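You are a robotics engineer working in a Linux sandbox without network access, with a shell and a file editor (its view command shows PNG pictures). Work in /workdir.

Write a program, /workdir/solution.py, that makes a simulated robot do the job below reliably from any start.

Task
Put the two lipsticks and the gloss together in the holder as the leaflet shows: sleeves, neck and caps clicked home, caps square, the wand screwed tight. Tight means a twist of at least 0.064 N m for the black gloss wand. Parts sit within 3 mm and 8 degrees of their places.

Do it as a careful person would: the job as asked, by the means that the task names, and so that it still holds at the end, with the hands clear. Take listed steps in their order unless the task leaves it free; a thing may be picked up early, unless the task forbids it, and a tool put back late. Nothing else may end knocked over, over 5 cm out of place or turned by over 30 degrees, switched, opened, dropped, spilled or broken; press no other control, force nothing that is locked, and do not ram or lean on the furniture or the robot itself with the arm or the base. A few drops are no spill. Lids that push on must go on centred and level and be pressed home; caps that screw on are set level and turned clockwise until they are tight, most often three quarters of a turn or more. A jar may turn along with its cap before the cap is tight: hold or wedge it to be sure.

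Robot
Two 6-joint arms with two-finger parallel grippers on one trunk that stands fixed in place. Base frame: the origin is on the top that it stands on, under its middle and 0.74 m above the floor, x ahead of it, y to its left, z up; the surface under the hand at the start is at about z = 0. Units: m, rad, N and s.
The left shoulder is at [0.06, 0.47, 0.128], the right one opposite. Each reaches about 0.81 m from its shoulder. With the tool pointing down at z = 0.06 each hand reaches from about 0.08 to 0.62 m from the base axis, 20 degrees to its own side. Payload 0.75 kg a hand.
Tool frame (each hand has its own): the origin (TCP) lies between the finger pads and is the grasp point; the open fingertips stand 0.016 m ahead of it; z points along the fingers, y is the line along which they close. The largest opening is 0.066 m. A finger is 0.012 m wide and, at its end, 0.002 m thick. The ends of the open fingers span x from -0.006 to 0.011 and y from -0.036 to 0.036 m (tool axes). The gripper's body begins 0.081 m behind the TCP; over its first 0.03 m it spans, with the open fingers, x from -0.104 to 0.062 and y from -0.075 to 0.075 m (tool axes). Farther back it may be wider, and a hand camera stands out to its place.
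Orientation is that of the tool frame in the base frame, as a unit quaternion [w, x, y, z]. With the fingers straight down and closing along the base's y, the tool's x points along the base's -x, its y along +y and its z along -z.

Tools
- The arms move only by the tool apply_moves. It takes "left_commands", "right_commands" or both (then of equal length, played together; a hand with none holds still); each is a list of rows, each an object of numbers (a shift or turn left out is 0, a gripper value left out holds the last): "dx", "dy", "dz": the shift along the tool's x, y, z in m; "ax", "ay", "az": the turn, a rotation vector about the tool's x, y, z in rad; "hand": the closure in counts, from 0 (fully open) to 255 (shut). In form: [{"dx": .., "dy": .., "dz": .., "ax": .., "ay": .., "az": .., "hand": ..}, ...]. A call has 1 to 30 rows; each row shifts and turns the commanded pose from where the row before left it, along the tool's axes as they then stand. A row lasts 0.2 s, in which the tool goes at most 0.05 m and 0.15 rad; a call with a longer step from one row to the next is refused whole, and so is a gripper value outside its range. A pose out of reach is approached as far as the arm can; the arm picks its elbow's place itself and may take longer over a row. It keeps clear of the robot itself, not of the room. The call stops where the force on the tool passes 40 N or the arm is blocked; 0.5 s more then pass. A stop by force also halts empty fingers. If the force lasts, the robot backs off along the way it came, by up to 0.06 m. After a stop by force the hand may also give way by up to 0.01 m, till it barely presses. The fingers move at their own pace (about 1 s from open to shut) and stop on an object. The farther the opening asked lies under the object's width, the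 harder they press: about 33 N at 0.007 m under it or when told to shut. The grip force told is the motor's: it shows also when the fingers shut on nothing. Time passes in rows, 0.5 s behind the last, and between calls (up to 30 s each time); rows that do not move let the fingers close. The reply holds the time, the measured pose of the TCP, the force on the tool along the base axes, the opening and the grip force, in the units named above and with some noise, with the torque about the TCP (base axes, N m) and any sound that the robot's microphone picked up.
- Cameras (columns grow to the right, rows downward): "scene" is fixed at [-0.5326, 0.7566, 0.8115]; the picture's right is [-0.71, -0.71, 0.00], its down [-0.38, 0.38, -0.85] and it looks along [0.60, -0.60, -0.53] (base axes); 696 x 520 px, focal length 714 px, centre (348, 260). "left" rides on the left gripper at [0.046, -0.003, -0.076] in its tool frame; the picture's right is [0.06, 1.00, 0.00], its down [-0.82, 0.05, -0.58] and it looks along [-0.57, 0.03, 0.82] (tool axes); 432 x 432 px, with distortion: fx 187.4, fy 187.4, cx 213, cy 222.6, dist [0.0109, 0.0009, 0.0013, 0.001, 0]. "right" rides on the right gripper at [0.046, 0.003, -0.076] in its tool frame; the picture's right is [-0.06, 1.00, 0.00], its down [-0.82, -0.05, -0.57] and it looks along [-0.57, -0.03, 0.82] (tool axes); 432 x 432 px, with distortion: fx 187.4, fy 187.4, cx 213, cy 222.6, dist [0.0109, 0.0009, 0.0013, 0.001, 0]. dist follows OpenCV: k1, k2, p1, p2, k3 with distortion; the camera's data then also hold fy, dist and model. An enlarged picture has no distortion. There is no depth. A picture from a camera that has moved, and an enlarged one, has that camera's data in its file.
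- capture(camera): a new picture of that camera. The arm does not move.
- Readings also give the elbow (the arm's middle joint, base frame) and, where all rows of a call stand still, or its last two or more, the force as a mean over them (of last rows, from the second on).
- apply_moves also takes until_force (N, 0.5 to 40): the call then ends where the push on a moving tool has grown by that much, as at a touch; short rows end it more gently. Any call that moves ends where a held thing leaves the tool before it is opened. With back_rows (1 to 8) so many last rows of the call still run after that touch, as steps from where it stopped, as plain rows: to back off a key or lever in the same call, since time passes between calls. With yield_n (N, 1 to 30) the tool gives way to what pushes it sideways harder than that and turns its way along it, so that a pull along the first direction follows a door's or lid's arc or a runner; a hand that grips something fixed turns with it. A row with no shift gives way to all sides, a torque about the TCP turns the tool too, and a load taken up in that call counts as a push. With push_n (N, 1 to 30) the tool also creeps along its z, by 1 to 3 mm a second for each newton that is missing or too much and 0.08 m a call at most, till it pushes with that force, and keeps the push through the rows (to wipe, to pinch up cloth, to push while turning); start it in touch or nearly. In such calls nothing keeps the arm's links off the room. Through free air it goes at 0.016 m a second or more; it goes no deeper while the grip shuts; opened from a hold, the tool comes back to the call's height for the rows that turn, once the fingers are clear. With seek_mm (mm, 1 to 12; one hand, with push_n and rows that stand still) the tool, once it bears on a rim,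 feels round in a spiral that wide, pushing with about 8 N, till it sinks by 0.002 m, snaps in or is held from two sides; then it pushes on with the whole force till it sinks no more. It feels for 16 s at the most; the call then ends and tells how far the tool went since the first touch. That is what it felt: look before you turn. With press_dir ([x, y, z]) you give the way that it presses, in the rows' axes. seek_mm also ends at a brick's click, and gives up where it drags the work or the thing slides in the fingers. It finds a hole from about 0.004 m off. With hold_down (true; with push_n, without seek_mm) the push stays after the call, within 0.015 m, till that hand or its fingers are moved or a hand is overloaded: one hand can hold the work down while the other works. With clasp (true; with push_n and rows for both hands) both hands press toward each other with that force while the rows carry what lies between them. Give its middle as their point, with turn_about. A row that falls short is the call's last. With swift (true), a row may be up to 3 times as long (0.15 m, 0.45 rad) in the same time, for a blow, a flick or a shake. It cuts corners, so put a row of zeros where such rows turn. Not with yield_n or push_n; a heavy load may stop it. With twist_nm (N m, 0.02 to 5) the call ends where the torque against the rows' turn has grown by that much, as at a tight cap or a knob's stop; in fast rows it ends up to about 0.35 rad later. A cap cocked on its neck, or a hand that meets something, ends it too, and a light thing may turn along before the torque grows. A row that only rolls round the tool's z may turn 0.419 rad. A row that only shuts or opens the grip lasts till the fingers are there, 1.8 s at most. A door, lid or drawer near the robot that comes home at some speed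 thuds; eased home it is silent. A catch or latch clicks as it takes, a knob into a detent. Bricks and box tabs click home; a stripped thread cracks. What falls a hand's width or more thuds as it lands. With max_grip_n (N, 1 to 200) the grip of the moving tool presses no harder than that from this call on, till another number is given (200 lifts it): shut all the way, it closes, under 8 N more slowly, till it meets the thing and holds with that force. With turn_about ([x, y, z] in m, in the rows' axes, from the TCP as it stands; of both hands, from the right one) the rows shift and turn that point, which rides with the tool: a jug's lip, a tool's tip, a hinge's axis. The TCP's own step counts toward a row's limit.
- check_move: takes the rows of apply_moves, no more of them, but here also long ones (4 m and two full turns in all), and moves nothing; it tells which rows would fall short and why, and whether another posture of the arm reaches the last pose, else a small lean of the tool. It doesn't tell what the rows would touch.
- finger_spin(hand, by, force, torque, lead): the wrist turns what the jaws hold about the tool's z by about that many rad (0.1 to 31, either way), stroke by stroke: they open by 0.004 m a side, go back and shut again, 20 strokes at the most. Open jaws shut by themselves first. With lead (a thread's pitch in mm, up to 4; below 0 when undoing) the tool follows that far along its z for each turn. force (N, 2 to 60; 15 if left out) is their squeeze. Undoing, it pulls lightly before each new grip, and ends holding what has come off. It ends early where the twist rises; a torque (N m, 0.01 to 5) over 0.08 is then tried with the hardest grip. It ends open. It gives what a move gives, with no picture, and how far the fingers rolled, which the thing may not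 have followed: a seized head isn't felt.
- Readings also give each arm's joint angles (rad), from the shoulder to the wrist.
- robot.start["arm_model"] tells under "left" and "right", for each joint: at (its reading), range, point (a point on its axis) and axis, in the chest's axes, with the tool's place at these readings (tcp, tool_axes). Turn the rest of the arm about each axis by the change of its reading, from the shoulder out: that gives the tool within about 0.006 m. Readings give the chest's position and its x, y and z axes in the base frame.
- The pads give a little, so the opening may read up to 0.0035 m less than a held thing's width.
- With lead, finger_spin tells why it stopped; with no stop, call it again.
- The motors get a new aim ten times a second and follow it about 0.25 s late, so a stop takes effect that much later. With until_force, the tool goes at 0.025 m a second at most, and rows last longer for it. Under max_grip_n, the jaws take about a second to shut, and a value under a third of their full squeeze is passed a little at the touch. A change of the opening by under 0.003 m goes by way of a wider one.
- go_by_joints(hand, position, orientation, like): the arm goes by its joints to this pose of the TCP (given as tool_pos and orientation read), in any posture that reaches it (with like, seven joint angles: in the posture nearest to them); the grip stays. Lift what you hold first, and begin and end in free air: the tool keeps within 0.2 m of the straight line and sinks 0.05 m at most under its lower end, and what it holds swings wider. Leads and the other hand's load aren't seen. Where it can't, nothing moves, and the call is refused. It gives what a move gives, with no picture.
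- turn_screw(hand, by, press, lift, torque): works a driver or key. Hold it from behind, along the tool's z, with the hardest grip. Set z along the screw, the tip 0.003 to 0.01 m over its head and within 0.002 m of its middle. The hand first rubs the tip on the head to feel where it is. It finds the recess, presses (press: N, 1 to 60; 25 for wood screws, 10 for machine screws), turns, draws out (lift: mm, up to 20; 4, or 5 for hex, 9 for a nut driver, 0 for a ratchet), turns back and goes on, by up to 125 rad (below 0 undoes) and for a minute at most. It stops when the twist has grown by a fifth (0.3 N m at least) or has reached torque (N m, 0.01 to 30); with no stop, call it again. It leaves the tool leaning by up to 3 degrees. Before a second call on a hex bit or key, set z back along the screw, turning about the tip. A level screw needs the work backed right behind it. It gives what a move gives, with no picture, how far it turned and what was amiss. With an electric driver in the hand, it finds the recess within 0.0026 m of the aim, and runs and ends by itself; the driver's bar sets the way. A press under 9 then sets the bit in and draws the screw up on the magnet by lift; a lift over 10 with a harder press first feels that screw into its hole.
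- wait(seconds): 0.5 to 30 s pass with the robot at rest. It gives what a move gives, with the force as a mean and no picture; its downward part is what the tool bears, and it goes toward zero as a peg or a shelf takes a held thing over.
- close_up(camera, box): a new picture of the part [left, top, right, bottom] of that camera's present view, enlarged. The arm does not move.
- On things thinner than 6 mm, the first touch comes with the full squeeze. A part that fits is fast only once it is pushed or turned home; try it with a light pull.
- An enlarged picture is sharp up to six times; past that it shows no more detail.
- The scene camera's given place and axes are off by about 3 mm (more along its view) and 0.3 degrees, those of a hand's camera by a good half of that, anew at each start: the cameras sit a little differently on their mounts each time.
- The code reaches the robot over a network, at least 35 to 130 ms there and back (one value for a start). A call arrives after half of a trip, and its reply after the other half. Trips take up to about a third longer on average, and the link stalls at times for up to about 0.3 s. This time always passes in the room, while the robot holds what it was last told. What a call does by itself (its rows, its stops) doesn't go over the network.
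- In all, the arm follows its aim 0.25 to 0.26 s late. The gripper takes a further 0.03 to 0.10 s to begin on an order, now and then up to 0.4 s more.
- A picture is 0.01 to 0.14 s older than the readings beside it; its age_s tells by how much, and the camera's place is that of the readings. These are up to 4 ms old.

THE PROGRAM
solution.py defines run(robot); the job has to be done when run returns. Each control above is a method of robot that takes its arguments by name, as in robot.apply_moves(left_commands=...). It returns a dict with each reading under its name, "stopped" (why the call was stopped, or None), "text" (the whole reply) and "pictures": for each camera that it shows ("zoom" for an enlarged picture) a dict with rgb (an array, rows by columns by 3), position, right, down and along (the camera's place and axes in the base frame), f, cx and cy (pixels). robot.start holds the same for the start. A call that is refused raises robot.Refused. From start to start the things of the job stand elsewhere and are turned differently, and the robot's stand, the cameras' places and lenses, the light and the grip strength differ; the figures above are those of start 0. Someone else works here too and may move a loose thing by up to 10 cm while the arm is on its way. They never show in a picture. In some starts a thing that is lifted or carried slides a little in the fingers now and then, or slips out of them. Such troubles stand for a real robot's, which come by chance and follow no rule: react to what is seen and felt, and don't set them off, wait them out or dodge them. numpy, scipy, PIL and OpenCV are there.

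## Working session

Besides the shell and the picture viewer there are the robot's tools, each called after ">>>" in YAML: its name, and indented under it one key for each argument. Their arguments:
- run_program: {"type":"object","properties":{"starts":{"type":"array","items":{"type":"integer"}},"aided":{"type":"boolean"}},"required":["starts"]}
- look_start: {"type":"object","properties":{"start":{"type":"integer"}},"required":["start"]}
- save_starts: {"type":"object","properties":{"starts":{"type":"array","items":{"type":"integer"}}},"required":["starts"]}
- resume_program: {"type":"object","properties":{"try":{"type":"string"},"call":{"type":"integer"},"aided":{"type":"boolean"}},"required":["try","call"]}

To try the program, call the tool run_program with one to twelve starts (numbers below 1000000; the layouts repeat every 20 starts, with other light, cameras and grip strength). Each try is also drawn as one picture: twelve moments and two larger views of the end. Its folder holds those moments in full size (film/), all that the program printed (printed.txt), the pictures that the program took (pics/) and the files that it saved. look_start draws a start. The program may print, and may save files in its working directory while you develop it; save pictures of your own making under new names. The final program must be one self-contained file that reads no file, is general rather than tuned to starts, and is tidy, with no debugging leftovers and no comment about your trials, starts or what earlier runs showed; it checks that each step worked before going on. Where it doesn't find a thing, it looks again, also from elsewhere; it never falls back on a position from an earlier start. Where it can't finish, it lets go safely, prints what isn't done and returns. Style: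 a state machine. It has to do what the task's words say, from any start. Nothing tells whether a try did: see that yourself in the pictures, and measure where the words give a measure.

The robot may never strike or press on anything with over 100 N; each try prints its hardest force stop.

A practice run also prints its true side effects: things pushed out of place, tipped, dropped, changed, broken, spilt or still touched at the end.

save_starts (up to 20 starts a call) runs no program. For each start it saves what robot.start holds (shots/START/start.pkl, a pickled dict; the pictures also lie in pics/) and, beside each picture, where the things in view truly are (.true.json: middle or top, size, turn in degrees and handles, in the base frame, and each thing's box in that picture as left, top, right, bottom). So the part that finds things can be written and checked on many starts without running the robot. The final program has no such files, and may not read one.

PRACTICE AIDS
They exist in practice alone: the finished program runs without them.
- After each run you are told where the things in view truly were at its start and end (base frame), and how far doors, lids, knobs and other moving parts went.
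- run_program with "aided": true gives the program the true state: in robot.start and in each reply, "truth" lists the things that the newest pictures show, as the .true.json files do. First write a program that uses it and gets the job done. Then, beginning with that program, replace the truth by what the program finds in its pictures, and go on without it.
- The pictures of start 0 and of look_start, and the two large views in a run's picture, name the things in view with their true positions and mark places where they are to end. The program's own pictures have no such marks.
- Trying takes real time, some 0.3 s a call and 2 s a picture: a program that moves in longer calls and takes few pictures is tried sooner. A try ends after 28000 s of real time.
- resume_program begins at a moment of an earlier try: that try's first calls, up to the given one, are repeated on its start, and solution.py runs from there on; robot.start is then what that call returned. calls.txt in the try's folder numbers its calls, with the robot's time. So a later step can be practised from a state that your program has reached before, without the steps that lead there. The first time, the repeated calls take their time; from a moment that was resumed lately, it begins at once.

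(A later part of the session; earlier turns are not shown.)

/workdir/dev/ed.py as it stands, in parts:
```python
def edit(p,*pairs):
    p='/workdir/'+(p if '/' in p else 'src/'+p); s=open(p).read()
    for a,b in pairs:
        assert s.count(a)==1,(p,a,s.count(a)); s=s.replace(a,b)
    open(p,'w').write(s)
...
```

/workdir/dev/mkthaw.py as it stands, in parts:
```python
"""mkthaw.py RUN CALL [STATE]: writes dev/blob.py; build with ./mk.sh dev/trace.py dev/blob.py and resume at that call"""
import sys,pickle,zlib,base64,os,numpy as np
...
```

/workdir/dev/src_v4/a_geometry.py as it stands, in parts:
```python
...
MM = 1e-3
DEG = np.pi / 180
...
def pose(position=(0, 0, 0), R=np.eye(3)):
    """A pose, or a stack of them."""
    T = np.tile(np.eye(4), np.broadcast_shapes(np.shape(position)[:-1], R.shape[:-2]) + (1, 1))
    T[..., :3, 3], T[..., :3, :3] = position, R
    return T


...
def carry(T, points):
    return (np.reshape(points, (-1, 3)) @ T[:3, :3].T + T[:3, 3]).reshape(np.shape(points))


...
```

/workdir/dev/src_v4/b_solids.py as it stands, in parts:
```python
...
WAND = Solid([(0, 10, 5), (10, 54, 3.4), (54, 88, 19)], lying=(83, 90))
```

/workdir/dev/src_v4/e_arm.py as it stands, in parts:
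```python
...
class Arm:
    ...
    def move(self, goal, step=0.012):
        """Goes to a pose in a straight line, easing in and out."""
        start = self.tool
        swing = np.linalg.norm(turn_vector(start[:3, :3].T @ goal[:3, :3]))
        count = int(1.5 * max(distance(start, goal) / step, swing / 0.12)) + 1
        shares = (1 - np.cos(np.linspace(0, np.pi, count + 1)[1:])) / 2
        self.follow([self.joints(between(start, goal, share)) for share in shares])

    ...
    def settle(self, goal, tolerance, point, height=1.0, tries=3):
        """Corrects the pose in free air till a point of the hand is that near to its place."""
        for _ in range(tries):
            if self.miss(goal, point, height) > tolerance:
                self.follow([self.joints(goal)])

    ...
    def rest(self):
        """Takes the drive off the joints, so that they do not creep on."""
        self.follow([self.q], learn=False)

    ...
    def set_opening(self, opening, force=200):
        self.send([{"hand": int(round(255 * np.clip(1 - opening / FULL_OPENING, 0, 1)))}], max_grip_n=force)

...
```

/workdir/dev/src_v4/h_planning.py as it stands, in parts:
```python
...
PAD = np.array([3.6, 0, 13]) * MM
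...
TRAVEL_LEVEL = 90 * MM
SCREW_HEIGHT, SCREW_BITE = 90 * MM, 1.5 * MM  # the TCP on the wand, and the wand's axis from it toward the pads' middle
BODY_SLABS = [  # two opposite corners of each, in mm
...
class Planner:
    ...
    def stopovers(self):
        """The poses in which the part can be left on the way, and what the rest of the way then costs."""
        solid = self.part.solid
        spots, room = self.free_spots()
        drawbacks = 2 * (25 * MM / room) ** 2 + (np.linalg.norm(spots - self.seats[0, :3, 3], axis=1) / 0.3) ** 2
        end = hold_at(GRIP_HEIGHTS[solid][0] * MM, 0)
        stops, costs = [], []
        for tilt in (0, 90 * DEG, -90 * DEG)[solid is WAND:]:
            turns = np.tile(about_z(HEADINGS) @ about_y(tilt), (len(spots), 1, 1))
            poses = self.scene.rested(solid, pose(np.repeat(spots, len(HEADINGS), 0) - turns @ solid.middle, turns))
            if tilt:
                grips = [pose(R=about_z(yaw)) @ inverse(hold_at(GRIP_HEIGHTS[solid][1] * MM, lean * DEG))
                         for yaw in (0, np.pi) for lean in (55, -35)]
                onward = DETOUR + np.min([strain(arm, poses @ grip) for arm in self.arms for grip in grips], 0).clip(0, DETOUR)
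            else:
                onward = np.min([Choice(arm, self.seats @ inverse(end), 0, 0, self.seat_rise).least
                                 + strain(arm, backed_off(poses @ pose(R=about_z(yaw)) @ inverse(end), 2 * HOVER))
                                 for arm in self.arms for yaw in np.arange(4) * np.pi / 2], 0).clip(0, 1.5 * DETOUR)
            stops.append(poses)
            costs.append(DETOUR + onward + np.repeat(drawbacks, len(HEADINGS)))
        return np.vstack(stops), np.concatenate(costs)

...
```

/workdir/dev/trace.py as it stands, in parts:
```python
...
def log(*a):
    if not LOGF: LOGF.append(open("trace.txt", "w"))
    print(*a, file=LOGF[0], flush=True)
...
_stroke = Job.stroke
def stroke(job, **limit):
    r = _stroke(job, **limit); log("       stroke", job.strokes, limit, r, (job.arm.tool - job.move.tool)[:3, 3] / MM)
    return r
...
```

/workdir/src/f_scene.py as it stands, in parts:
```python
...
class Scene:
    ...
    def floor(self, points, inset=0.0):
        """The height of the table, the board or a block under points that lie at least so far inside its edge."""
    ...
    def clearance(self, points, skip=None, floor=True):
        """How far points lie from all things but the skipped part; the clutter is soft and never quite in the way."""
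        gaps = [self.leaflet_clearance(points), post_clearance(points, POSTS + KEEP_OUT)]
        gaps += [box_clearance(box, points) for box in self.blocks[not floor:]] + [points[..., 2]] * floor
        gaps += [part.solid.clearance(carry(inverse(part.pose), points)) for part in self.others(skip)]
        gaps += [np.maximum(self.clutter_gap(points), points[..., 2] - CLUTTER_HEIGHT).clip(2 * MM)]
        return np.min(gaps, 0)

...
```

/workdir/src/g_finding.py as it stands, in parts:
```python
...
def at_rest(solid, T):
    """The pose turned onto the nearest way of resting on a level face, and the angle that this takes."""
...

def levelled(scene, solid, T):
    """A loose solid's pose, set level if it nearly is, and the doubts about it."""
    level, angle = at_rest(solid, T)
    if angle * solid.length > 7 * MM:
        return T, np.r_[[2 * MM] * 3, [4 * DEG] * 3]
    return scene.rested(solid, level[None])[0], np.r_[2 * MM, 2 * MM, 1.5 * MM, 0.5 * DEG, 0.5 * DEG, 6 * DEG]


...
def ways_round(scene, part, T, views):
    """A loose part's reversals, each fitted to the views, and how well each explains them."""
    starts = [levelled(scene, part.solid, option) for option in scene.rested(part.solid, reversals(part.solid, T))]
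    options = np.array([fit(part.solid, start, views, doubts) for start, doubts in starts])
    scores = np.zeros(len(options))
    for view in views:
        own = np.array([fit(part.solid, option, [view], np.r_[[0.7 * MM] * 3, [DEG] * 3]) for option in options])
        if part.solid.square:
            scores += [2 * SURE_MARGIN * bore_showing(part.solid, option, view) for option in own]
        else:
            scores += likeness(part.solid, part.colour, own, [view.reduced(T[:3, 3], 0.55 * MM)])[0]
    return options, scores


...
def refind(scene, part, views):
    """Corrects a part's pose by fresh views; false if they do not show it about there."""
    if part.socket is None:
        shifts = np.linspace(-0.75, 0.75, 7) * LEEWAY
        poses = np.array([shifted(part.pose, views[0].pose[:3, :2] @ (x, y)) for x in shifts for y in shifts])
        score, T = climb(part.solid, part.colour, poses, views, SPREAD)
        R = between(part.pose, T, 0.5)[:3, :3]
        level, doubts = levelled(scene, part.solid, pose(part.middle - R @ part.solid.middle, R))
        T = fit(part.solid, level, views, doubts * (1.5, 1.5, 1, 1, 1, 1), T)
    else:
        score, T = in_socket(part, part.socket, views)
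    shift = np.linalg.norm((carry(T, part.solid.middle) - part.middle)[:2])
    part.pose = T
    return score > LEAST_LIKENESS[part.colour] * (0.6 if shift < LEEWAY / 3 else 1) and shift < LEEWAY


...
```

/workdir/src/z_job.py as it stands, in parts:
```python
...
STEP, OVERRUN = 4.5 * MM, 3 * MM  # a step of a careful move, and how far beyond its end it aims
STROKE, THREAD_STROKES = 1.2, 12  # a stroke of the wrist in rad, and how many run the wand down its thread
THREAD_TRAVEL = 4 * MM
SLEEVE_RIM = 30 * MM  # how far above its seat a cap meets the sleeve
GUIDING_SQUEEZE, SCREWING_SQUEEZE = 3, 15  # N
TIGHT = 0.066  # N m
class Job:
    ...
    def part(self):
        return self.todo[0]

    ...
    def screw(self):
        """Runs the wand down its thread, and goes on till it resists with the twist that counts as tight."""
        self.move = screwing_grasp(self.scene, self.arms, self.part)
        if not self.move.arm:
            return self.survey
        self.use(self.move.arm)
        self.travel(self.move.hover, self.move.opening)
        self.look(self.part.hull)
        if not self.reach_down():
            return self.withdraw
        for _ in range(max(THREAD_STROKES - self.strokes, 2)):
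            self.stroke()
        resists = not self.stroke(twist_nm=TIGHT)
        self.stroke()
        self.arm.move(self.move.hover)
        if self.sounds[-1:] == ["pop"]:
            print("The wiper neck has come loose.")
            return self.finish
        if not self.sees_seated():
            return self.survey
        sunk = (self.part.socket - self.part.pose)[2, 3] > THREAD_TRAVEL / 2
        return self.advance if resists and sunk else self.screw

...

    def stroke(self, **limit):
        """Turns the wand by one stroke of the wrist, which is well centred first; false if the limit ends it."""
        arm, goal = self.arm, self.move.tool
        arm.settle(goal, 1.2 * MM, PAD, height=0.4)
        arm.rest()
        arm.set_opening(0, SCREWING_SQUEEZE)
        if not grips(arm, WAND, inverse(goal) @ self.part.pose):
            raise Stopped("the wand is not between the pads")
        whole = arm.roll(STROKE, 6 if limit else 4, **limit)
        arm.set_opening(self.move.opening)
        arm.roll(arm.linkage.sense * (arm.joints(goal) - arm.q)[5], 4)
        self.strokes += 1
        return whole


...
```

```bash
cd /workdir; for f in $(grep -l "step %.1f twist\|lag %.3f" runs/*/solution.py); do d=$(dirname $f); echo == $d; cut -c1-200 $d/printed.txt | tail -45; done; ls runs | head -50 | tr '\n' ' '
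```

```text
== runs/029_start222
free lag 0.037 Tz 0.01 [1.1 0.1 1.6] w 29.2 [] diff 307.0 wand [-0.3  0.   0. ] t0 y112.  [-0.3  0.  -0. ] t0 y-179.0
free lag 0.089 Tz 0.05 [0.8 0.9 2. ] w 29.2 [] diff 307.0 wand [-0.3  0.   0. ] t0 y112.  [-0.3  0.  -0. ] t0 y-179.0
turn 0 lag 0.110 Tz 0.02 [1.1 0.6 2.2] w 17.9 [] diff 224.0 wand [0.7 0.  0. ] t1 y27.0 ne e [-0.3  0.   1. ] t1 y178.0
turn 1 lag 0.110 Tz 0.07 [1.4 0.6 2.3] w 17.9 [] diff 138.0 wand [0.7 0.  0. ] t1 y-59.0 n e [-0.3  0.   1. ] t1 y178.0
turn 2 lag 0.089 Tz 0.07 [1.5 0.7 2.6] w 18.2 [] diff 53.0 wand [ 0.7  0.  -1. ] t1 y-144 tube [0.7 0.  1. ] t1 y178.0
turn 3 lag 0.047 Tz 0.06 [1.3 0.8 2.6] w 17.6 [] diff 329.0 wand [ 0.6  0.  -1. ] t1 y132. e [-0.4  0.   1. ] t1 y178.0
turn 4 lag 0.110 Tz 0.09 [1.3 0.6 2.6] w 17.8 [] diff 244.0 wand [ 0.6  0.  -2. ] t1 y47.0 e [-0.4  0.   1. ] t1 y178.0
turn 5 lag 0.110 Tz 0.0 [1.2 0.4 3. ] w 17.7 [] diff 159.0 wand [ 0.6  0.  -2. ] t1 y-38. e [-0.4  0.   1. ] t1 y178.0
turn 6 lag 0.141 Tz 0.03 [1.7 0.5 3.1] w 17.7 [] diff 74.0 wand [ 0.6  0.  -3. ] t1 y-123 tube [0.6 0.  1. ] t1 y178.0
turn 7 lag 0.089 Tz 0.04 [1.8 0.4 3.1] w 18.1 [] diff 349.0 wand [ 0.6  0.  -3. ] t1 y152. tube [0.6 0.  1. ] t1 y178.0
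turn 8 lag 0.182 Tz 0.1 [1.7 1.2 3.4] w 17.7 [] diff 307.0 wand [-0.4  1.  -3. ] t1 y86.0 e [-0.4  0.  -0. ] t1 y178.0
turn 9 lag 0.089 Tz 0.08 [1.7 0.9 3.4] w 17.6 [] diff 307.0 wand [-0.4  0.  -4. ] t0 y52.0 e [-0.4  0.  -0. ] t0 y178.0
turn 10 lag 0.162 Tz 0.12 [1.7 1.1 3.5] w 17.7 [] diff 307.0 wand [-0.4  0.  -4. ] t0 y18.0 e [-0.4  0.  -0. ] t0 y178.0
turn 11 lag 0.068 Tz 0.1 [0.8 1.1 2.8] w 17.5 [] diff 307.0 wand [ 0.6  1.  -4. ] t1 y-17. e [-0.4  0.  -0. ] t1 y178.0
free lag 0.089 Tz 0.04 [1.1 1.  3. ] w 27.6 [] diff 307.0 wand [-0.4  0.  -4. ] t0 y-16. e [-0.4  0.  -0. ] t0 y178.0
free lag 0.089 Tz 0.04 [1.  0.9 3.1] w 27.6 [] diff 307.0 wand [-0.4  0.  -4. ] t0 y-16. e [-0.4  0.  -0. ] t0 y178.0
slow lag 0.162 Tz 0.04 [0.8 1.1 3.2] w 17.7 [] diff 307.0 wand [ 0.6  0.  -4. ] t1 y-24. e [-0.4  0.  -0. ] t1 y178.0
slow lag 0.120 Tz 0.08 [0.7 1.2 3.1] w 17.7 [] diff 307.0 wand [ 0.6  0.  -4. ] t1 y-34. e [-0.4  0.  -0. ] t1 y178.0
slow lag 0.193 Tz 0.06 [0.5 1.  3. ] w 17.7 [] diff 307.0 wand [-0.4  0.  -4. ] t0 y-42. e [-0.4  0.  -0. ] t0 y178.0
slow lag 0.151 Tz 0.05 [0.7 0.9 3. ] w 17.7 [] diff 307.0 wand [ 0.6  0.  -4. ] t0 y-51. e [-0.4  0.  -0. ] t0 y178.0
slow lag 0.141 Tz 0.09 [0.9 1.  3.1] w 17.7 [] diff 306.0 wand [ 0.6  0.  -4. ] t0 y-61. e [-0.4  0.  -0. ] t1 y178.0
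slow lag 0.099 Tz 0.07 [0.5 0.8 3.2] w 17.7 [] diff 307.0 wand [-0.4  0.  -4. ] t0 y-70. e [-0.4  0.  -0. ] t0 y178.0
slow lag 0.162 Tz 0.04 [0.8 0.8 3.2] w 17.7 [] diff 307.0 wand [-0.4  0.  -4. ] t0 y-78. e [-0.4  0.  -0. ] t0 y178.0
slow lag 0.141 Tz 0.05 [0.9 0.8 3.2] w 17.7 [] diff 306.0 wand [ 0.6  0.  -4. ] t0 y-88. e [-0.4  0.  -0. ] t0 y178.0
pressed lag 0.150 Tz 0.06 [-0.5 -1.  -0.1] w 18.1 [] diff 307.0 wand [-0.4 -1.  -4. ] t1 y-88. e [-0.4  0.  -0. ] t1 y178.0
pressed lag 0.140 Tz 0.07 [-0.4 -1.1 -0.2] w 17.5 [] diff 306.0 wand [-0.4 -1.  -4. ] t1 y-96. e [-0.4  0.  -0. ] t1 y178.0
pressed lag 0.171 Tz 0.1 [-0.4 -1.  -0.4] w 17.5 [] diff 307.0 wand [-0.4 -1.  -4. ] t1 y-104 e [-0.4  0.  -0. ] t1 y178.0
pressed lag 0.202 Tz 0.09 [-0.4 -1.  -0.4] w 17.5 [] diff 307.0 wand [-0.4 -1.  -4. ] t1 y-113 e [-0.4  0.  -0. ] t1 y178.0
pressed lag 0.182 Tz 0.13 [-0.3 -0.9 -0.4] w 17.5 [] diff 307.0 wand [-0.4 -1.  -4. ] t1 y-122 e [-0.4  0.  -0. ] t1 y178.0
pressed lag 0.192 Tz 0.11 [-0.3 -1.  -0.5] w 17.5 [] diff 307.0 wand [-0.4 -1.  -4. ] t1 y-131 e [-0.4  0.  -0. ] t1 y178.0
pressed lag 0.130 Tz 0.08 [-0.4 -1.  -0.5] w 17.5 [] diff 307.0 wand [-0.4 -1.  -4. ] t1 y-140 e [-0.4  0.  -0. ] t1 y178.0
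pressed lag 0.182 Tz 0.07 [-0.5 -1.  -0.6] w 17.5 [] diff 307.0 wand [-0.4 -1.  -4. ] t1 y-149 e [-0.4  0.  -0. ] t1 y178.0
== runs/030_start222
free 349/163:7 349/163:11 349/163:8 349/163:14 349/163:3 349/163:3 349/163:9 349/163:6 []
freeback 349/163:-2 349/163:-1 349/163:-3 349/163:-1 349/163:-1 349/163:-4 349/163:-1 349/163:0 []
in 345/163:7 342/163:11 339/163:12 335/163:11 332/163:6 329/162:10 328/160:11 328/157:10 327/154:16 327/151:6 326/148:12 326/145:16 326/141:5 326/138:9 327/134:11 326/131:8 326/128:16 327/124:11 326/1
out 326/114:-2 326/117:-2 326/120:-8 326/124:-5 326/127:-8 327/130:-5 327/133:-7 327/137:-1 327/140:-2 328/143:-2 328/146:-8 328/149:-4 330/151:-4 333/151:-7 []
in fast 324/144:19 316/135:20 310/124:20 307/112:18 []
out 307/115:1 307/118:-4 307/121:-6 308/124:-3 307/128:-9 307/131:-10 307/135:-5 307/138:-6 307/142:-1 307/145:-5 308/148:-6 307/152:-1 308/155:-2 307/159:-5 []
in medium 307/143:21 307/126:19 307/111:19 307/98:11 []
out 307/101:1 308/104:-1 307/108:-6 307/111:-6 307/115:-3 307/118:-2 307/122:-5 307/125:-4 308/128:-3 307/132:-3 308/135:-2 307/139:-3 307/142:-3 307/146:-2 []
== runs/033_start222
step 0.3 twist 0.064  rolled 1.19 diff 241 neck 163 [-0.   0.1  0.5] []
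step 0.3 twist 0.080  rolled 1.18 diff 173 neck 163 [-0.2  0.   0.7] []
step 0.2 twist 0.064  rolled 1.18 diff 105 neck 163 [-0.2  0.3  1.5] []
step 0.2 twist 0.080  rolled 1.18 diff 37 neck 163 [0.5 0.9 2.6] []
step 0.4 twist 0.080  rolled 1.18 diff 329 neck 163 [0.6 0.7 2.7] []
step 0.1 twist 0.064  rolled 1.18 diff 261 neck 163 [0.5 0.3 3.1] []
step 0.3 twist 0.000  rolled 1.18 diff 194 neck 163 [0.5 0.5 3.1] []
step 0.3 twist 0.000  rolled 1.18 diff 126 neck 163 [0.4 0.7 3. ] []
step 0.3 twist 0.000  rolled 1.17 diff 58 neck 163 [0.8 0.6 3.5] []
step 0.3 twist 0.000  rolled 1.18 diff 349 neck 163 [0.9 0.6 3.4] []
step 0.3 twist 0.000  rolled 1.17 diff 311 neck 146 [0.7 0.7 3.2] []
step 0.3 twist 0.000  rolled 1.17 diff 307 neck 118 [0.7 0.9 3.2] []
step 0.3 twist 0.000  rolled 1.17 diff 307 neck 87 [0.1 0.6 2.6] []
step 0.1 twist 0.064 row 4 rolled 0.10 diff 307 neck 83 [-0.6  0.8  2.8] []
step 0.1 twist 0.080  rolled 1.19 diff 307 neck 25 [0.9 1.8 4.1] []
step 0.1 twist 0.100  rolled 1.18 diff 307 neck -29 [0.9 1.  5.7] []
step 0.1 twist 0.130  rolled 1.18 diff 307 neck -87 [1.2 1.3 6.9] []
step 0.2 twist 0.064  rolled 1.18 diff 307 neck -84 [ 1.1  2.  10.1] []
step 0.2 twist 0.080  rolled 1.17 diff 307 neck -84 [ 1.2  1.8 10.5] []
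step 0.2 twist 0.100  rolled 1.18 diff 307 neck -84 [ 0.9  1.8 10.6] []
step 0.2 twist 0.130  rolled 1.19 diff 307 neck -84 [ 0.8  1.6 10.9] []
step 0.3 twist 0.064  rolled 1.18 diff 307 neck -84 [ 1.1  1.  11. ] []
step 0.3 twist 0.080  rolled 1.17 diff 307 neck -84 [ 1.6  1.6 11.9] []
step 0.3 twist 0.100  rolled 1.19 diff 307 neck -84 [ 1.2  1.6 11.8] []
step 0.3 twist 0.130  rolled 1.18 diff 307 neck -84 [ 0.9  1.4 11.8] []
step 0.3 twist 0.000  rolled 1.18 diff 307 neck -84 [ 0.9  1.1 12. ] []
002_start0 003_start0 003_start15 004_start1 004_start6 005_start2 005_start28 005_start9 006_start9 007_start9 008_start9 009_start9 010_start9 011_start9 012_start9 013_start9 014_start9 015_start9 016_start9 017_start9 018_start100 018_start115 019_start200 019_start201 019_start203 019_start204 019_start205 019_start206 019_start207 019_start212 019_start214 019_start215 020_start202 020_start208 020_start209 020_start210 020_start211 020_start213 020_start216 020_start217 020_start218 020_start219 021_start201 022_start9 023_start9 024_start200 024_start202 025_start200 025_start202 025_start205 
```

```bash
cd /workdir; cp -r src dev/src_v5; cd dev; python3 - <<'EOF'
from ed import *
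edit('z_job.py',
('STROKE, THREAD_STROKES = 1.2, 12 ','STROKE, THREAD_STROKES = 1.2, 11 '),
('GUIDING_SQUEEZE, SCREWING_SQUEEZE = 3, 15  # N','GUIDING_SQUEEZE, RUNNING_SQUEEZE, TIGHTENING_SQUEEZE = 3, 4, 15  # N; a light grip cannot pry the neck out'),
('''            self.stroke()
        resists = not self.stroke(twist_nm=TIGHT)
        self.stroke()
''','''            self.stroke(RUNNING_SQUEEZE, 1.5 * MM)
        self.stroke(TIGHTENING_SQUEEZE, 0.8 * MM)
        resists = not self.stroke(TIGHTENING_SQUEEZE, 0.8 * MM, twist_nm=TIGHT)
        self.stroke(TIGHTENING_SQUEEZE, 0.8 * MM)
'''),
('''    def stroke(self, **limit):
        """Turns the wand by one stroke of the wrist, which is well centred first; false if the limit ends it."""
        arm, goal = self.arm, self.move.tool
        arm.settle(goal, 1.2 * MM, PAD, height=0.4)
        arm.rest()
        arm.set_opening(0, SCREWING_SQUEEZE)
''','''    def stroke(self, squeeze, tolerance, **limit):
        """Centres the hand on the wand and turns it by one stroke of the wrist; false if the limit ends that."""
        arm, goal = self.arm, self.move.tool
        arm.settle(goal, tolerance, PAD, height=0.4, tries=5)
        arm.rest()
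        arm.set_opening(0, squeeze)
'''))
edit('h_planning.py',
('90 * MM, 1.5 * MM  # the TCP','90 * MM, 0.6 * MM  # the TCP'),
('for tilt in (0, 90 * DEG, -90 * DEG)[solid is WAND:]:','for tilt in (0, solid.rests[2], -solid.rests[2])[solid is WAND:]:'))
edit('g_finding.py',
('''def levelled(scene, solid, T):
    """A loose solid's pose, set level if it nearly is, and the doubts about it."""
    level, angle = at_rest(solid, T)
    if angle * solid.length > 7 * MM:
''','''def levelled(scene, part, T):
    """A loose part's pose, set level if it nearly is or has nothing to lean on, and the doubts about it."""
    solid, hull = part.solid, carry(T, part.solid.hull)
    level, angle = at_rest(solid, T)
    propped = np.ptp(scene.floor(hull, -2 * MM)) > 0 or scene.clearance(hull, part, floor=False).min() < 3 * MM
    if propped and angle * solid.length > 7 * MM:
'''),
('starts = [levelled(scene, part.solid, option)','starts = [levelled(scene, part, option)'),
('level, doubts = levelled(scene, part.solid, pose(','level, doubts = levelled(scene, part, pose('))
edit('dev/trace.py',
('''def stroke(job, **limit):
    r = _stroke(job, **limit); log("       stroke", job.strokes, limit, r,''','''def stroke(job, *a, **limit):
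    r = _stroke(job, *a, **limit); log("       stroke", job.strokes, a[0], limit, r,'''))
EOF
cd ..; ./mk.sh dev/trace.py; cat dev/t42.py | head -40; ls dev/t3*.py | head -0; grep -l "locate\|Search" dev/t*.py
```

```text
2296 solution.py
from dumps import *
def refind2(scene, part, views, k=1.5):
    shifts = np.linspace(-0.75, 0.75, 7) * LEEWAY
    poses = np.array([shifted(part.pose, views[0].pose[:3, :2] @ (x, y)) for x in shifts for y in shifts])
    score, T = climb(part.solid, part.colour, poses, views, SPREAD)
    R = between(part.pose, T, 0.5)[:3, :3]
    level, doubts = levelled(scene, part.solid, pose(part.middle - R @ part.solid.middle, R))
    T = fit(part.solid, level, views, doubts * (k,k,1,1,1,1), T)
    shift = np.linalg.norm((carry(T, part.solid.middle) - part.middle))
    part.pose = T
    return score > LEAST_LIKENESS[part.colour] * (0.6 if shift < LEEWAY / 3 else 1) and shift < LEEWAY, score
rows=[]
for r in sorted(glob.glob('../runs/04[23]_*')+glob.glob('../runs/038_*')):
    for d in dumps(r.split('/')[-1]):
        if d['kind']!='refind' or d['socket'] is not None or not d['truth'] or not d['truth']['fresh']: continue
        if r.endswith('426') and d['call']>340 or r.endswith('415') and d['call']>200: continue
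        out=[]
        for f in (refind,refind2):
            sc,part=scene_of(d); views=[unpack(v) for v in d['views']]; part.pose=d['pose']
            ok=f(sc,part,views); e=(carry(part.pose,part.solid.length/2*UP)-d['truth']['centre'])/MM
            ray=unit(part.middle-views[0].pose[:3,3])
            out.append((ok,e,e@ray,np.arccos(np.clip(part.pose[2,2],-1,1))/DEG))
        pre=(carry(d['pose'],part.solid.length/2*UP)-d['truth']['centre'])/MM
        rows.append((out[0][2],out[1][2],np.linalg.norm(out[0][1]),np.linalg.norm(out[1][1]),np.linalg.norm(pre)))
        if out[0][0]!=out[1][0][0] or max(rows[-1][2:4])>2.8 or np.linalg.norm(out[0][1]-out[1][1])>1.5:
            print(r[-12:],d['call'],d['state'][:4],d['name'],'ray z %.2f'%ray[2],'pre',pre.round(1),'| old',out[0][0],out[0][1].round(1),'| new',out[1][0][0],'%.2f'%out[1][0][1],out[1][1].round(1),'tilt %.0f %.0f'%(out[0][3],out[1][3]),d['truth']['tilt'])
R=np.array(rows); R=R[R[:,4]<8]; print(len(R),np.sqrt((R**2).mean(0)),np.median(abs(R),0))
dev/t12.py
dev/t24.py
```

>>> run_program:
  starts: [475,476,466,477,483,495]
  aided: true

```text
start 475: the program ran to its end; ended at 981 s after 752 calls; force stops 0; side effects: none; picture: runs/049_start475/film.png
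truly, at the start (base frame, m): garnet lipstick case middle [0.447, -0.055, 0.011], turned 66.0 degrees; garnet lipstick bullet middle [0.358, -0.303, 0.006], turned 180.0 degrees; petal lipstick case middle [0.384, 0.292, 0.012], turned -156.0 degrees; petal lipstick bullet middle [0.403, -0.142, 0.026], turned 96.0 degrees; coral gloss tube middle [0.264, -0.345, 0.033], turned 113.0 degrees; gold twist sleeve middle [0.15, 0.079, 0.024], turned -138.0 degrees; garnet lipstick cap middle [0.196, 0.054, 0.034], turned -129.0 degrees; silver twist sleeve middle [0.445, 0.076, 0.024], turned -78.0 degrees; petal lipstick cap middle [0.136, 0.219, 0.026], turned -92.0 degrees; white wiper neck middle [0.42, -0.357, 0.008], turned 129.0 degrees; black gloss wand middle [0.38, -0.225, 0.06], turned 90.0 degrees; steel lipstick holder middle [0.29, -0.01, 0.019], turned -90.0 degrees; green work board middle [0.3, -0.01, 0.035], turned -90.0 degrees; lip set leaflet middle [0.565, -0.01, 0.133], turned -90.0 degrees; white wash cloth middle [0.255, -0.442, 0.019]
truly, at the end (base frame, m): garnet lipstick case middle [0.29, 0.048, 0.03], turned 0.0 degrees; petal lipstick case middle [0.29, -0.01, 0.03], turned 180.0 degrees; petal lipstick bullet middle [0.29, -0.009, 0.07], turned 65.0 degrees; coral gloss tube middle [0.29, -0.068, 0.051], turned 90.0 degrees; garnet lipstick cap middle [0.29, 0.048, 0.068], turned -90.0 degrees; silver twist sleeve middle [0.29, -0.01, 0.048], turned 47.0 degrees; petal lipstick cap middle [0.29, -0.01, 0.068], turned 0.0 degrees; white wiper neck middle [0.199, -0.069, 0.016], turned -43.0 degrees; black gloss wand middle [0.38, -0.225, 0.06], turned 90.0 degrees; white wash cloth middle [0.255, -0.442, 0.019]; lilac tray middle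 [0.39, -0.705, 0.018], turned -90.0 degrees
Not done: wiper neck, gloss wand.

start 476: the program ran to its end; ended at 694 s after 618 calls; force stops 0; side effects: none; picture: runs/049_start476/film.png
truly, at the start (base frame, m): garnet lipstick case middle [0.431, -0.124, 0.02], turned -155.0 degrees; garnet lipstick bullet middle [0.195, -0.243, 0.018], turned 131.0 degrees; petal lipstick case middle [0.428, -0.007, 0.02], turned -37.0 degrees; petal lipstick bullet middle [0.363, -0.345, 0.018], turned 95.0 degrees; coral gloss tube middle [0.316, -0.255, 0.041], turned -143.0 degrees; gold twist sleeve middle [0.492, 0.187, 0.024], turned -76.0 degrees; garnet lipstick cap middle [0.247, -0.123, 0.034], turned -136.0 degrees; silver twist sleeve middle [0.493, 0.047, 0.024], turned -100.0 degrees; petal lipstick cap middle [0.12, -0.007, 0.026], turned 169.0 degrees; white wiper neck middle [0.162, 0.044, 0.008], turned -143.0 degrees; black gloss wand middle [0.43, -0.275, 0.06], turned 90.0 degrees; white wash cloth middle [0.305, -0.492, 0.019]; green work board middle [0.35, -0.06, 0.035], turned -90.0 degrees; steel lipstick holder middle [0.34, -0.06, 0.019], turned -90.0 degrees; lilac tray middle [0.44, -0.755, 0.018], turned -90.0 degrees
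truly, at the end (base frame, m): garnet lipstick case middle [0.34, -0.002, 0.03], turned -180.0 degrees; petal lipstick case middle [0.34, -0.06, 0.03], turned -90.0 degrees; coral gloss tube middle [0.34, -0.118, 0.051], turned 179.0 degrees; gold twist sleeve middle [0.34, -0.002, 0.048], turned -33.0 degrees; garnet lipstick cap middle [0.34, -0.002, 0.068], turned -180.0 degrees; silver twist sleeve middle [0.34, -0.06, 0.048], turned -106.0 degrees; petal lipstick cap middle [0.34, -0.06, 0.068], turned 90.0 degrees; white wiper neck middle [0.25, -0.119, 0.016], turned -107.0 degrees; black gloss wand middle [0.43, -0.275, 0.06], turned 90.0 degrees; white wash cloth middle [0.305, -0.492, 0.019]
Not done: wiper neck, gloss wand.

start 466: the program ran to its end; ended at 668 s after 546 calls; force stops 0; side effects: none; picture: runs/049_start466/film.png
truly, at the start (base frame, m): garnet lipstick case middle [0.136, 0.241, 0.012], turned 149.0 degrees; garnet lipstick bullet middle [0.221, -0.073, 0.026], turned 5.0 degrees; petal lipstick case middle [0.257, 0.251, 0.02], turned 151.0 degrees; petal lipstick bullet middle [0.201, -0.217, 0.026], turned 14.0 degrees; coral gloss tube middle [0.389, -0.135, 0.041], turned -56.0 degrees; gold twist sleeve middle [0.151, 0.153, 0.024], turned -82.0 degrees; garnet lipstick cap middle [0.381, -0.095, 0.034], turned -62.0 degrees; silver twist sleeve middle [0.194, 0.038, 0.032], turned 160.0 degrees; petal lipstick cap middle [0.109, 0.191, 0.026], turned 15.0 degrees; white wiper neck middle [0.455, -0.216, 0.008], turned 59.0 degrees; black gloss wand middle [0.38, -0.225, 0.06], turned 90.0 degrees; steel lipstick holder middle [0.29, -0.01, 0.019], turned -90.0 degrees; green work board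 middle [0.3, -0.01, 0.035], turned -90.0 degrees; lip set leaflet middle [0.536, 0.007, 0.133], turned -89.0 degrees; white wash cloth middle [0.255, -0.442, 0.019]
truly, at the end (base frame, m): garnet lipstick case middle [0.29, 0.048, 0.03], turned 180.0 degrees; garnet lipstick bullet middle [0.29, 0.048, 0.07], turned 5.0 degrees; petal lipstick case middle [0.29, -0.01, 0.03], turned -180.0 degrees; coral gloss tube middle [0.29, -0.068, 0.051], turned -92.0 degrees; garnet lipstick cap middle [0.29, 0.048, 0.068], turned 0.0 degrees; petal lipstick cap middle [0.29, -0.01, 0.068], turned 90.0 degrees; white wiper neck middle [0.29, -0.068, 0.087], turned 169.0 degrees; black gloss wand middle [0.29, -0.068, 0.078], turned -25.0 degrees; white wash cloth middle [0.255, -0.442, 0.019]; lip set leaflet middle [0.537, 0.009, 0.133], turned -89.0 degrees
The set is together.

start 477: the program ran to its end; ended at 743 s after 548 calls; force stops 0; side effects: none; picture: runs/049_start477/film.png
truly, at the start (base frame, m): garnet lipstick case middle [0.154, 0.286, 0.012], turned -157.0 degrees; garnet lipstick bullet middle [0.406, -0.077, 0.026], turned -121.0 degrees; petal lipstick case middle [0.187, 0.073, 0.02], turned 154.0 degrees; petal lipstick bullet middle [0.376, -0.074, 0.026], turned 178.0 degrees; coral gloss tube middle [0.143, -0.012, 0.033], turned 81.0 degrees; gold twist sleeve middle [0.461, 0.235, 0.024], turned -44.0 degrees; garnet lipstick cap middle [0.253, 0.209, 0.034], turned 49.0 degrees; silver twist sleeve middle [0.403, 0.297, 0.024], turned 51.0 degrees; petal lipstick cap middle [0.197, 0.001, 0.034], turned -96.0 degrees; white wiper neck middle [0.373, 0.038, 0.019], turned -33.0 degrees; black gloss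 wand middle [0.38, -0.225, 0.06], turned 90.0 degrees; steel lipstick holder middle [0.29, -0.01, 0.019], turned -90.0 degrees; green work board middle [0.3, -0.01, 0.035], turned -90.0 degrees; lip set leaflet middle [0.555, -0.049, 0.133], turned -92.0 degrees; white wash cloth middle [0.255, -0.442, 0.019]
truly, at the end (base frame, m): garnet lipstick case middle [0.29, 0.048, 0.03], turned -90.0 degrees; garnet lipstick bullet middle [0.29, 0.048, 0.07], turned -144.0 degrees; petal lipstick case middle [0.29, -0.01, 0.03], turned 90.0 degrees; petal lipstick bullet middle [0.29, -0.01, 0.07], turned 141.0 degrees; coral gloss tube middle [0.29, -0.068, 0.051], turned -2.0 degrees; gold twist sleeve middle [0.29, 0.048, 0.048], turned -34.0 degrees; garnet lipstick cap middle [0.29, 0.048, 0.068], turned 90.0 degrees; silver twist sleeve middle [0.29, -0.01, 0.048], turned 66.0 degrees; petal lipstick cap middle [0.29, -0.01, 0.068], turned 180.0 degrees; white wiper neck middle [0.29, -0.068, 0.087], turned -140.0 degrees; black gloss wand middle [0.29, -0.068, 0.078], turned -20.0 degrees; white wash cloth middle [0.255, -0.442, 0.019]; lip set leaflet middle [0.555, -0.049, 0.133], turned -92.0 degrees
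The set is together.

start 483: the program ran to its end; ended at 918 s after 648 calls; force stops 0; side effects: none; picture: runs/049_start483/film.png
truly, at the start (base frame, m): garnet lipstick case middle [0.167, 0.066, 0.016], turned 151.0 degrees; garnet lipstick bullet middle [0.397, -0.188, 0.026], turned -90.0 degrees; petal lipstick case middle [0.394, -0.012, 0.02], turned 147.0 degrees; petal lipstick bullet middle [0.15, 0.153, 0.006], turned 90.0 degrees; coral gloss tube middle [0.375, -0.316, 0.01], turned -179.0 degrees; gold twist sleeve middle [0.34, 0.214, 0.032], turned 8.0 degrees; garnet lipstick cap middle [0.243, 0.219, 0.034], turned -154.0 degrees; silver twist sleeve middle [0.443, -0.068, 0.024], turned 40.0 degrees; petal lipstick cap middle [0.129, 0.24, 0.026], turned 42.0 degrees; white wiper neck middle [0.206, 0.131, 0.019], turned 92.0 degrees; black gloss wand middle [0.38, -0.225, 0.06], turned 90.0 degrees; steel lipstick holder middle [0.29, -0.01, 0.019], turned -90.0 degrees; green work board middle [0.3, -0.01, 0.035], turned -90.0 degrees; lip set leaflet middle [0.565, -0.01, 0.133], turned -90.0 degrees; white wash cloth middle [0.255, -0.442, 0.019]
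truly, at the end (base frame, m): garnet lipstick case middle [0.29, 0.048, 0.03], turned -180.0 degrees; garnet lipstick bullet middle [0.291, 0.048, 0.07], turned 63.0 degrees; petal lipstick case middle [0.291, -0.01, 0.03], turned 0.0 degrees; coral gloss tube middle [0.29, -0.068, 0.051], turned 88.0 degrees; gold twist sleeve middle [0.29, 0.048, 0.048], turned 39.0 degrees; garnet lipstick cap middle [0.29, 0.048, 0.068], turned -91.0 degrees; silver twist sleeve middle [0.291, -0.01, 0.048], turned -38.0 degrees; petal lipstick cap middle [0.291, -0.01, 0.068], turned 90.0 degrees; white wiper neck middle [0.29, -0.068, 0.087], turned 9.0 degrees; black gloss wand middle [0.29, -0.068, 0.078], turned -39.0 degrees; white wash cloth middle [0.255, -0.442, 0.019]; lilac tray middle [0.39, -0.705, 0.018], turned -90.0 degrees; white tray middle [0.075, -0.662, 0.018], turned -90.0 degrees
The set is together.

start 495: the program ran to its end; ended at 842 s after 702 calls; force stops 0; side effects: none; picture: runs/049_start495/film.png
truly, at the start (base frame, m): garnet lipstick case middle [0.447, -0.055, 0.011], turned 66.0 degrees; garnet lipstick bullet middle [0.358, -0.302, 0.006], turned 180.0 degrees; petal lipstick case middle [0.384, 0.293, 0.012], turned -156.0 degrees; petal lipstick bullet middle [0.403, -0.142, 0.026], turned 96.0 degrees; coral gloss tube middle [0.265, -0.344, 0.033], turned 113.0 degrees; gold twist sleeve middle [0.15, 0.079, 0.024], turned -138.0 degrees; garnet lipstick cap middle [0.196, 0.054, 0.034], turned -129.0 degrees; silver twist sleeve middle [0.445, 0.076, 0.024], turned -78.0 degrees; petal lipstick cap middle [0.136, 0.219, 0.026], turned -92.0 degrees; white wiper neck middle [0.421, -0.357,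 0.008], turned 129.0 degrees; black gloss wand middle [0.38, -0.225, 0.06], turned 90.0 degrees; steel lipstick holder middle [0.29, -0.01, 0.019], turned -90.0 degrees; green work board middle [0.3, -0.01, 0.035], turned -90.0 degrees; lip set leaflet middle [0.565, -0.01, 0.133], turned -90.0 degrees; white wash cloth middle [0.255, -0.442, 0.019]
truly, at the end (base frame, m): garnet lipstick case middle [0.29, 0.048, 0.03], turned 0.0 degrees; petal lipstick case middle [0.29, -0.01, 0.03], turned -90.0 degrees; petal lipstick bullet middle [0.29, -0.01, 0.07], turned 60.0 degrees; coral gloss tube middle [0.29, -0.068, 0.051], turned 90.0 degrees; garnet lipstick cap middle [0.29, 0.048, 0.068], turned -90.0 degrees; silver twist sleeve middle [0.29, -0.01, 0.048], turned 47.0 degrees; petal lipstick cap middle [0.29, -0.01, 0.068], turned 1.0 degrees; white wiper neck middle [0.199, -0.07, 0.016], turned -43.0 degrees; black gloss wand middle [0.38, -0.225, 0.06], turned 90.0 degrees; white wash cloth middle [0.255, -0.442, 0.019]; lilac tray middle [0.39, -0.705, 0.018], turned -90.0 degrees
Not done: wiper neck, gloss wand.
```

```bash
cd /workdir; for s in 476 495; do echo == $s; awk '/choose wiper neck/{f=1} f{print}' runs/049_start$s/trace.txt | grep -v "^        " | cut -c1-210 | head -62; done
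```

```text
== 476
[317 t389] choose wiper neck
     pick right c0.4 pad [157.2  44.6   8.8] hd -22 tilt -0 roll 4 op 30 cpu 1
[317 t389] approach wiper neck
     refind True score 0.48 shift [ 0.2  0.2 -0.5] [158.6  44.3   8.8] tilt 105 | true tilt 105 err [-0.1 -0.   0.8] agree [  0   0 100]
     this way by 56
[320 t394] grasp wiper neck
     width 15.9
[326 t402] bring wiper neck
     to right c8.7 pad [ 245.6 -119.9   17.4] hd 15 tilt -0 roll 0 op 26 | hold d[ 0.1 -0.   0.1] r[0.  0.2 0. ]
     held [ 246.3 -118.8   35.3] tilt 105 | true tilt 105 err [0.7 0.9 1.3]
[330 t406] set_down wiper neck
[337 t414] choose wiper neck
     pick right c0.2 pad [ 245.7 -119.9   16.4] hd 15 tilt -0 roll -2 op 30 cpu 1
[337 t414] approach wiper neck
     refind True score 0.50 shift [ 1.2  1.1 -0.3] [ 248.1 -118.5   16.6] tilt 105 | true tilt 105 err [1.5 0.2 0.6] agree [ 40   0 100]
     this way by 46
[342 t417] grasp wiper neck
     width 16.0
[347 t424] bring wiper neck
     to right c8.7 pad [ 245.5 -119.7   15.6] hd 15 tilt -0 roll -0 op 26 | hold d[-0.2 -0.3 -0.3] r[-0.  -0.3 -0.1]
     held [ 247.1 -121.    35.1] tilt 105 | true tilt 105 err [ 0.5 -0.3  0.1]
[351 t427] set_down wiper neck
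[359 t436] choose wiper neck
     pick right c0.2 pad [ 245.7 -120.    16.4] hd 16 tilt -0 roll -2 op 30 cpu 0
[359 t436] approach wiper neck
     refind True score 0.46 shift [ 0.5 -0.8 -0.5] [ 247.3 -120.5   16.5] tilt 105 | true tilt 105 err [ 0.8 -0.7  0.5] agree [ 40   0 100]
     this way by 45
[364 t440] grasp wiper neck
     width 15.8
[370 t447] bring wiper neck
     to right c8.7 pad [ 245.3 -120.    17.3] hd 15 tilt -2 roll 0 op 26 | hold d[-0.6 -0.1  1.2] r[ 0. -2.  0.]
     held [ 248.9 -119.    33.2] tilt 103 | true tilt 105 err [0.3 0.7 0.2]
[374 t449] set_down wiper neck
[381 t457] choose wiper neck
     pick right c0.3 pad [ 245.7 -120.    16.4] hd 16 tilt -0 roll -4 op 30 cpu 1
[381 t457] approach wiper neck
     refind True score 0.48 shift [-2.2 -2.3 -0.5] [ 244.6 -122.    16.4] tilt 105 | true tilt 105 err [ 0.1 -0.2  0.4] agree [30  0 98]
     this way by 48
[386 t461] grasp wiper neck
     width 15.7
[391 t468] bring wiper neck
     to right c8.7 pad [ 245.  -120.1   16.8] hd 15 tilt -1 roll -0 op 26 | hold d[-0.2 -0.1  0.7] r[-0.  -1.1 -0. ]
     held [ 248.1 -120.5   34.8] tilt 104 | true tilt 105 err [-0.4  0.2  0.8]
[395 t470] set_down wiper neck
[401 t477] choose wiper neck
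     pick right c0.2 pad [ 245.6 -120.    16.4] hd 15 tilt -0 roll 1 op 30 cpu 1
[401 t477] approach wiper neck
     refind True score 0.49 shift [ 0.8 -0.2 -0.2] [ 247.5 -119.9   16.8] tilt 105 | true tilt 105 err [ 1.  -0.1  0.8] agree [ 35   0 100]
     this way by 50
[406 t481] grasp wiper neck
     width 15.7
[410 t487] bring wiper neck
     to right c8.7 pad [ 246.4 -119.6   16.9] hd 15 tilt 1 roll -0 op 26 | hold d[ 0.5 -0.1 -0.2] r[-0.   1.1 -0. ]
     held [ 246.5 -118.5   36.6] tilt 106 | true tilt 105 err [1.  0.2 0.6]
[414 t489] set_down wiper neck
[419 t495] choose wiper neck
     pick right c0.2 pad [ 245.6 -120.    16.4] hd 15 tilt -0 roll -0 op 30 cpu 0
[419 t495] approach wiper neck
     refind True score 0.49 shift [-0.2  0.6 -0.3] [ 246.5 -119.1   16.7] tilt 105 | true tilt 105 err [ 1.1 -0.3  0.7] agree [40  0 98]
     this way by 45
[424 t499] grasp wiper neck
     width 16.0
== 495
[401 t537] choose wiper neck
     pick right c0.2 pad [ 421.7 -354.5    9.1] hd 8 tilt -10 roll -1 op 30 cpu 1
[401 t537] approach wiper neck
     refind True score 0.56 shift [ 0.8 -0.4 -0.4] [ 421.6 -355.     8.6] tilt 105 | true tilt 105 err [0.2 0.8 0.6] agree [  0   0 100]
     this way by 20
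[408 t553] grasp wiper neck
     width 15.8
[413 t559] bring wiper neck
     to right c8.8 pad [ 389.  -128.7   19.2] hd 150 tilt -10 roll -0 op 26 | hold d[-1.4  0.1  1.5] r[-0.  -0.1  0. ]
     held [ 388.7 -127.    34.2] tilt 105 | true tilt 105 err [-0.4  0.9  1.2]
[418 t567] set_down wiper neck
[424 t574] choose wiper neck
     pick right c0.4 pad [ 388.2 -128.5   16.3] hd -28 tilt -0 roll -8 op 30 cpu 0
[424 t574] approach wiper neck
     refind True score 0.50 shift [0.9 0.2 0. ] [ 390.3 -128.8   16.9] tilt 105 | true tilt 105 err [0.2 0.1 0.9] agree [ 25   0 100]
     this way by 44
[430 t584] grasp wiper neck
     width 16.2
[434 t590] bring wiper neck
     to right c8.7 pad [197.7 -70.   16.4] hd 15 tilt 0 roll -0 op 26 | hold d[-0.6 -0.2 -0.5] r[-0.   0.4 -0. ]
     held [198.6 -69.5  34.2] tilt 106 | true tilt 106 err [0.9 0.4 1.2]
[438 t593] set_down wiper neck
[446 t601] choose wiper neck
     pick right c0.2 pad [197.9 -70.2  16.4] hd 16 tilt -0 roll -2 op 30 cpu 1
[446 t601] approach wiper neck
     refind True score 0.51 shift [ 1.1 -0.7 -0.1] [200.1 -70.6  16.9] tilt 105 | true tilt 105 err [1.4 0.4 0.9] agree [40  0 69]
     this way by 54
[451 t605] grasp wiper neck
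     width 15.6
[456 t611] bring wiper neck
     to right c8.7 pad [197.9 -70.1  15.3] hd 15 tilt -1 roll -0 op 26 | hold d[ 0.3 -0.1 -0.8] r[-0.  -0.7 -0. ]
     held [199.2 -71.2  35. ] tilt 104 | true tilt 105 err [0.5 0.8 1. ]
[460 t613] set_down wiper neck
[466 t620] choose wiper neck
     pick right c0.2 pad [197.8 -70.3  16.4] hd 15 tilt -0 roll -1 op 30 cpu 0
[466 t620] approach wiper neck
     refind True score 0.51 shift [-0.4  0.1 -0.3] [198.5 -69.9  16.7] tilt 105 | true tilt 105 err [0.9 0.2 0.7] agree [40  0 98]
     this way by 46
[471 t624] grasp wiper neck
     width 15.9
[477 t630] bring wiper neck
     to right c8.7 pad [197.5 -70.2  16.3] hd 15 tilt -1 roll -0 op 26 | hold d[ 0.4 -0.2 -0.2] r[-0.  -0.6 -0.1]
     held [198.3 -71.9  34.9] tilt 105 | true tilt 105 err [0.7 0.2 0.9]
[481 t632] set_down wiper neck
[487 t639] choose wiper neck
     pick right c0.2 pad [197.7 -70.3  16.4] hd 15 tilt -0 roll -0 op 30 cpu 1
[487 t639] approach wiper neck
     refind True score 0.51 shift [-0.3 -0.4 -0.1] [198.5 -70.4  16.9] tilt 105 | true tilt 105 err [0.9 0.7 0.9] agree [40  0 59]
     this way by 46
[492 t643] grasp wiper neck
     width 15.7
[498 t649] bring wiper neck
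     to right c8.7 pad [197.3 -70.3  16.9] hd 15 tilt 0 roll -0 op 26 | hold d[ 0.4 -0.1  0.9] r[-0.   0.2 -0. ]
     held [199.  -70.1  32.2] tilt 105 | true tilt 105 err [0.4 1.  1.2]
[502 t652] set_down wiper neck
[512 t661] choose wiper neck
     pick right c0.2 pad [197.7 -70.3  16.4] hd 15 tilt -0 roll 1 op 30 cpu 1
[512 t661] approach wiper neck
     refind True score 0.51 shift [ 0.1  0.4 -0.2] [198.9 -69.6  16.7] tilt 105 | true tilt 105 err [1.4 0.5 0.7] agree [35  0 49]
     this way by 45
[517 t665] grasp wiper neck
     width 15.9
```

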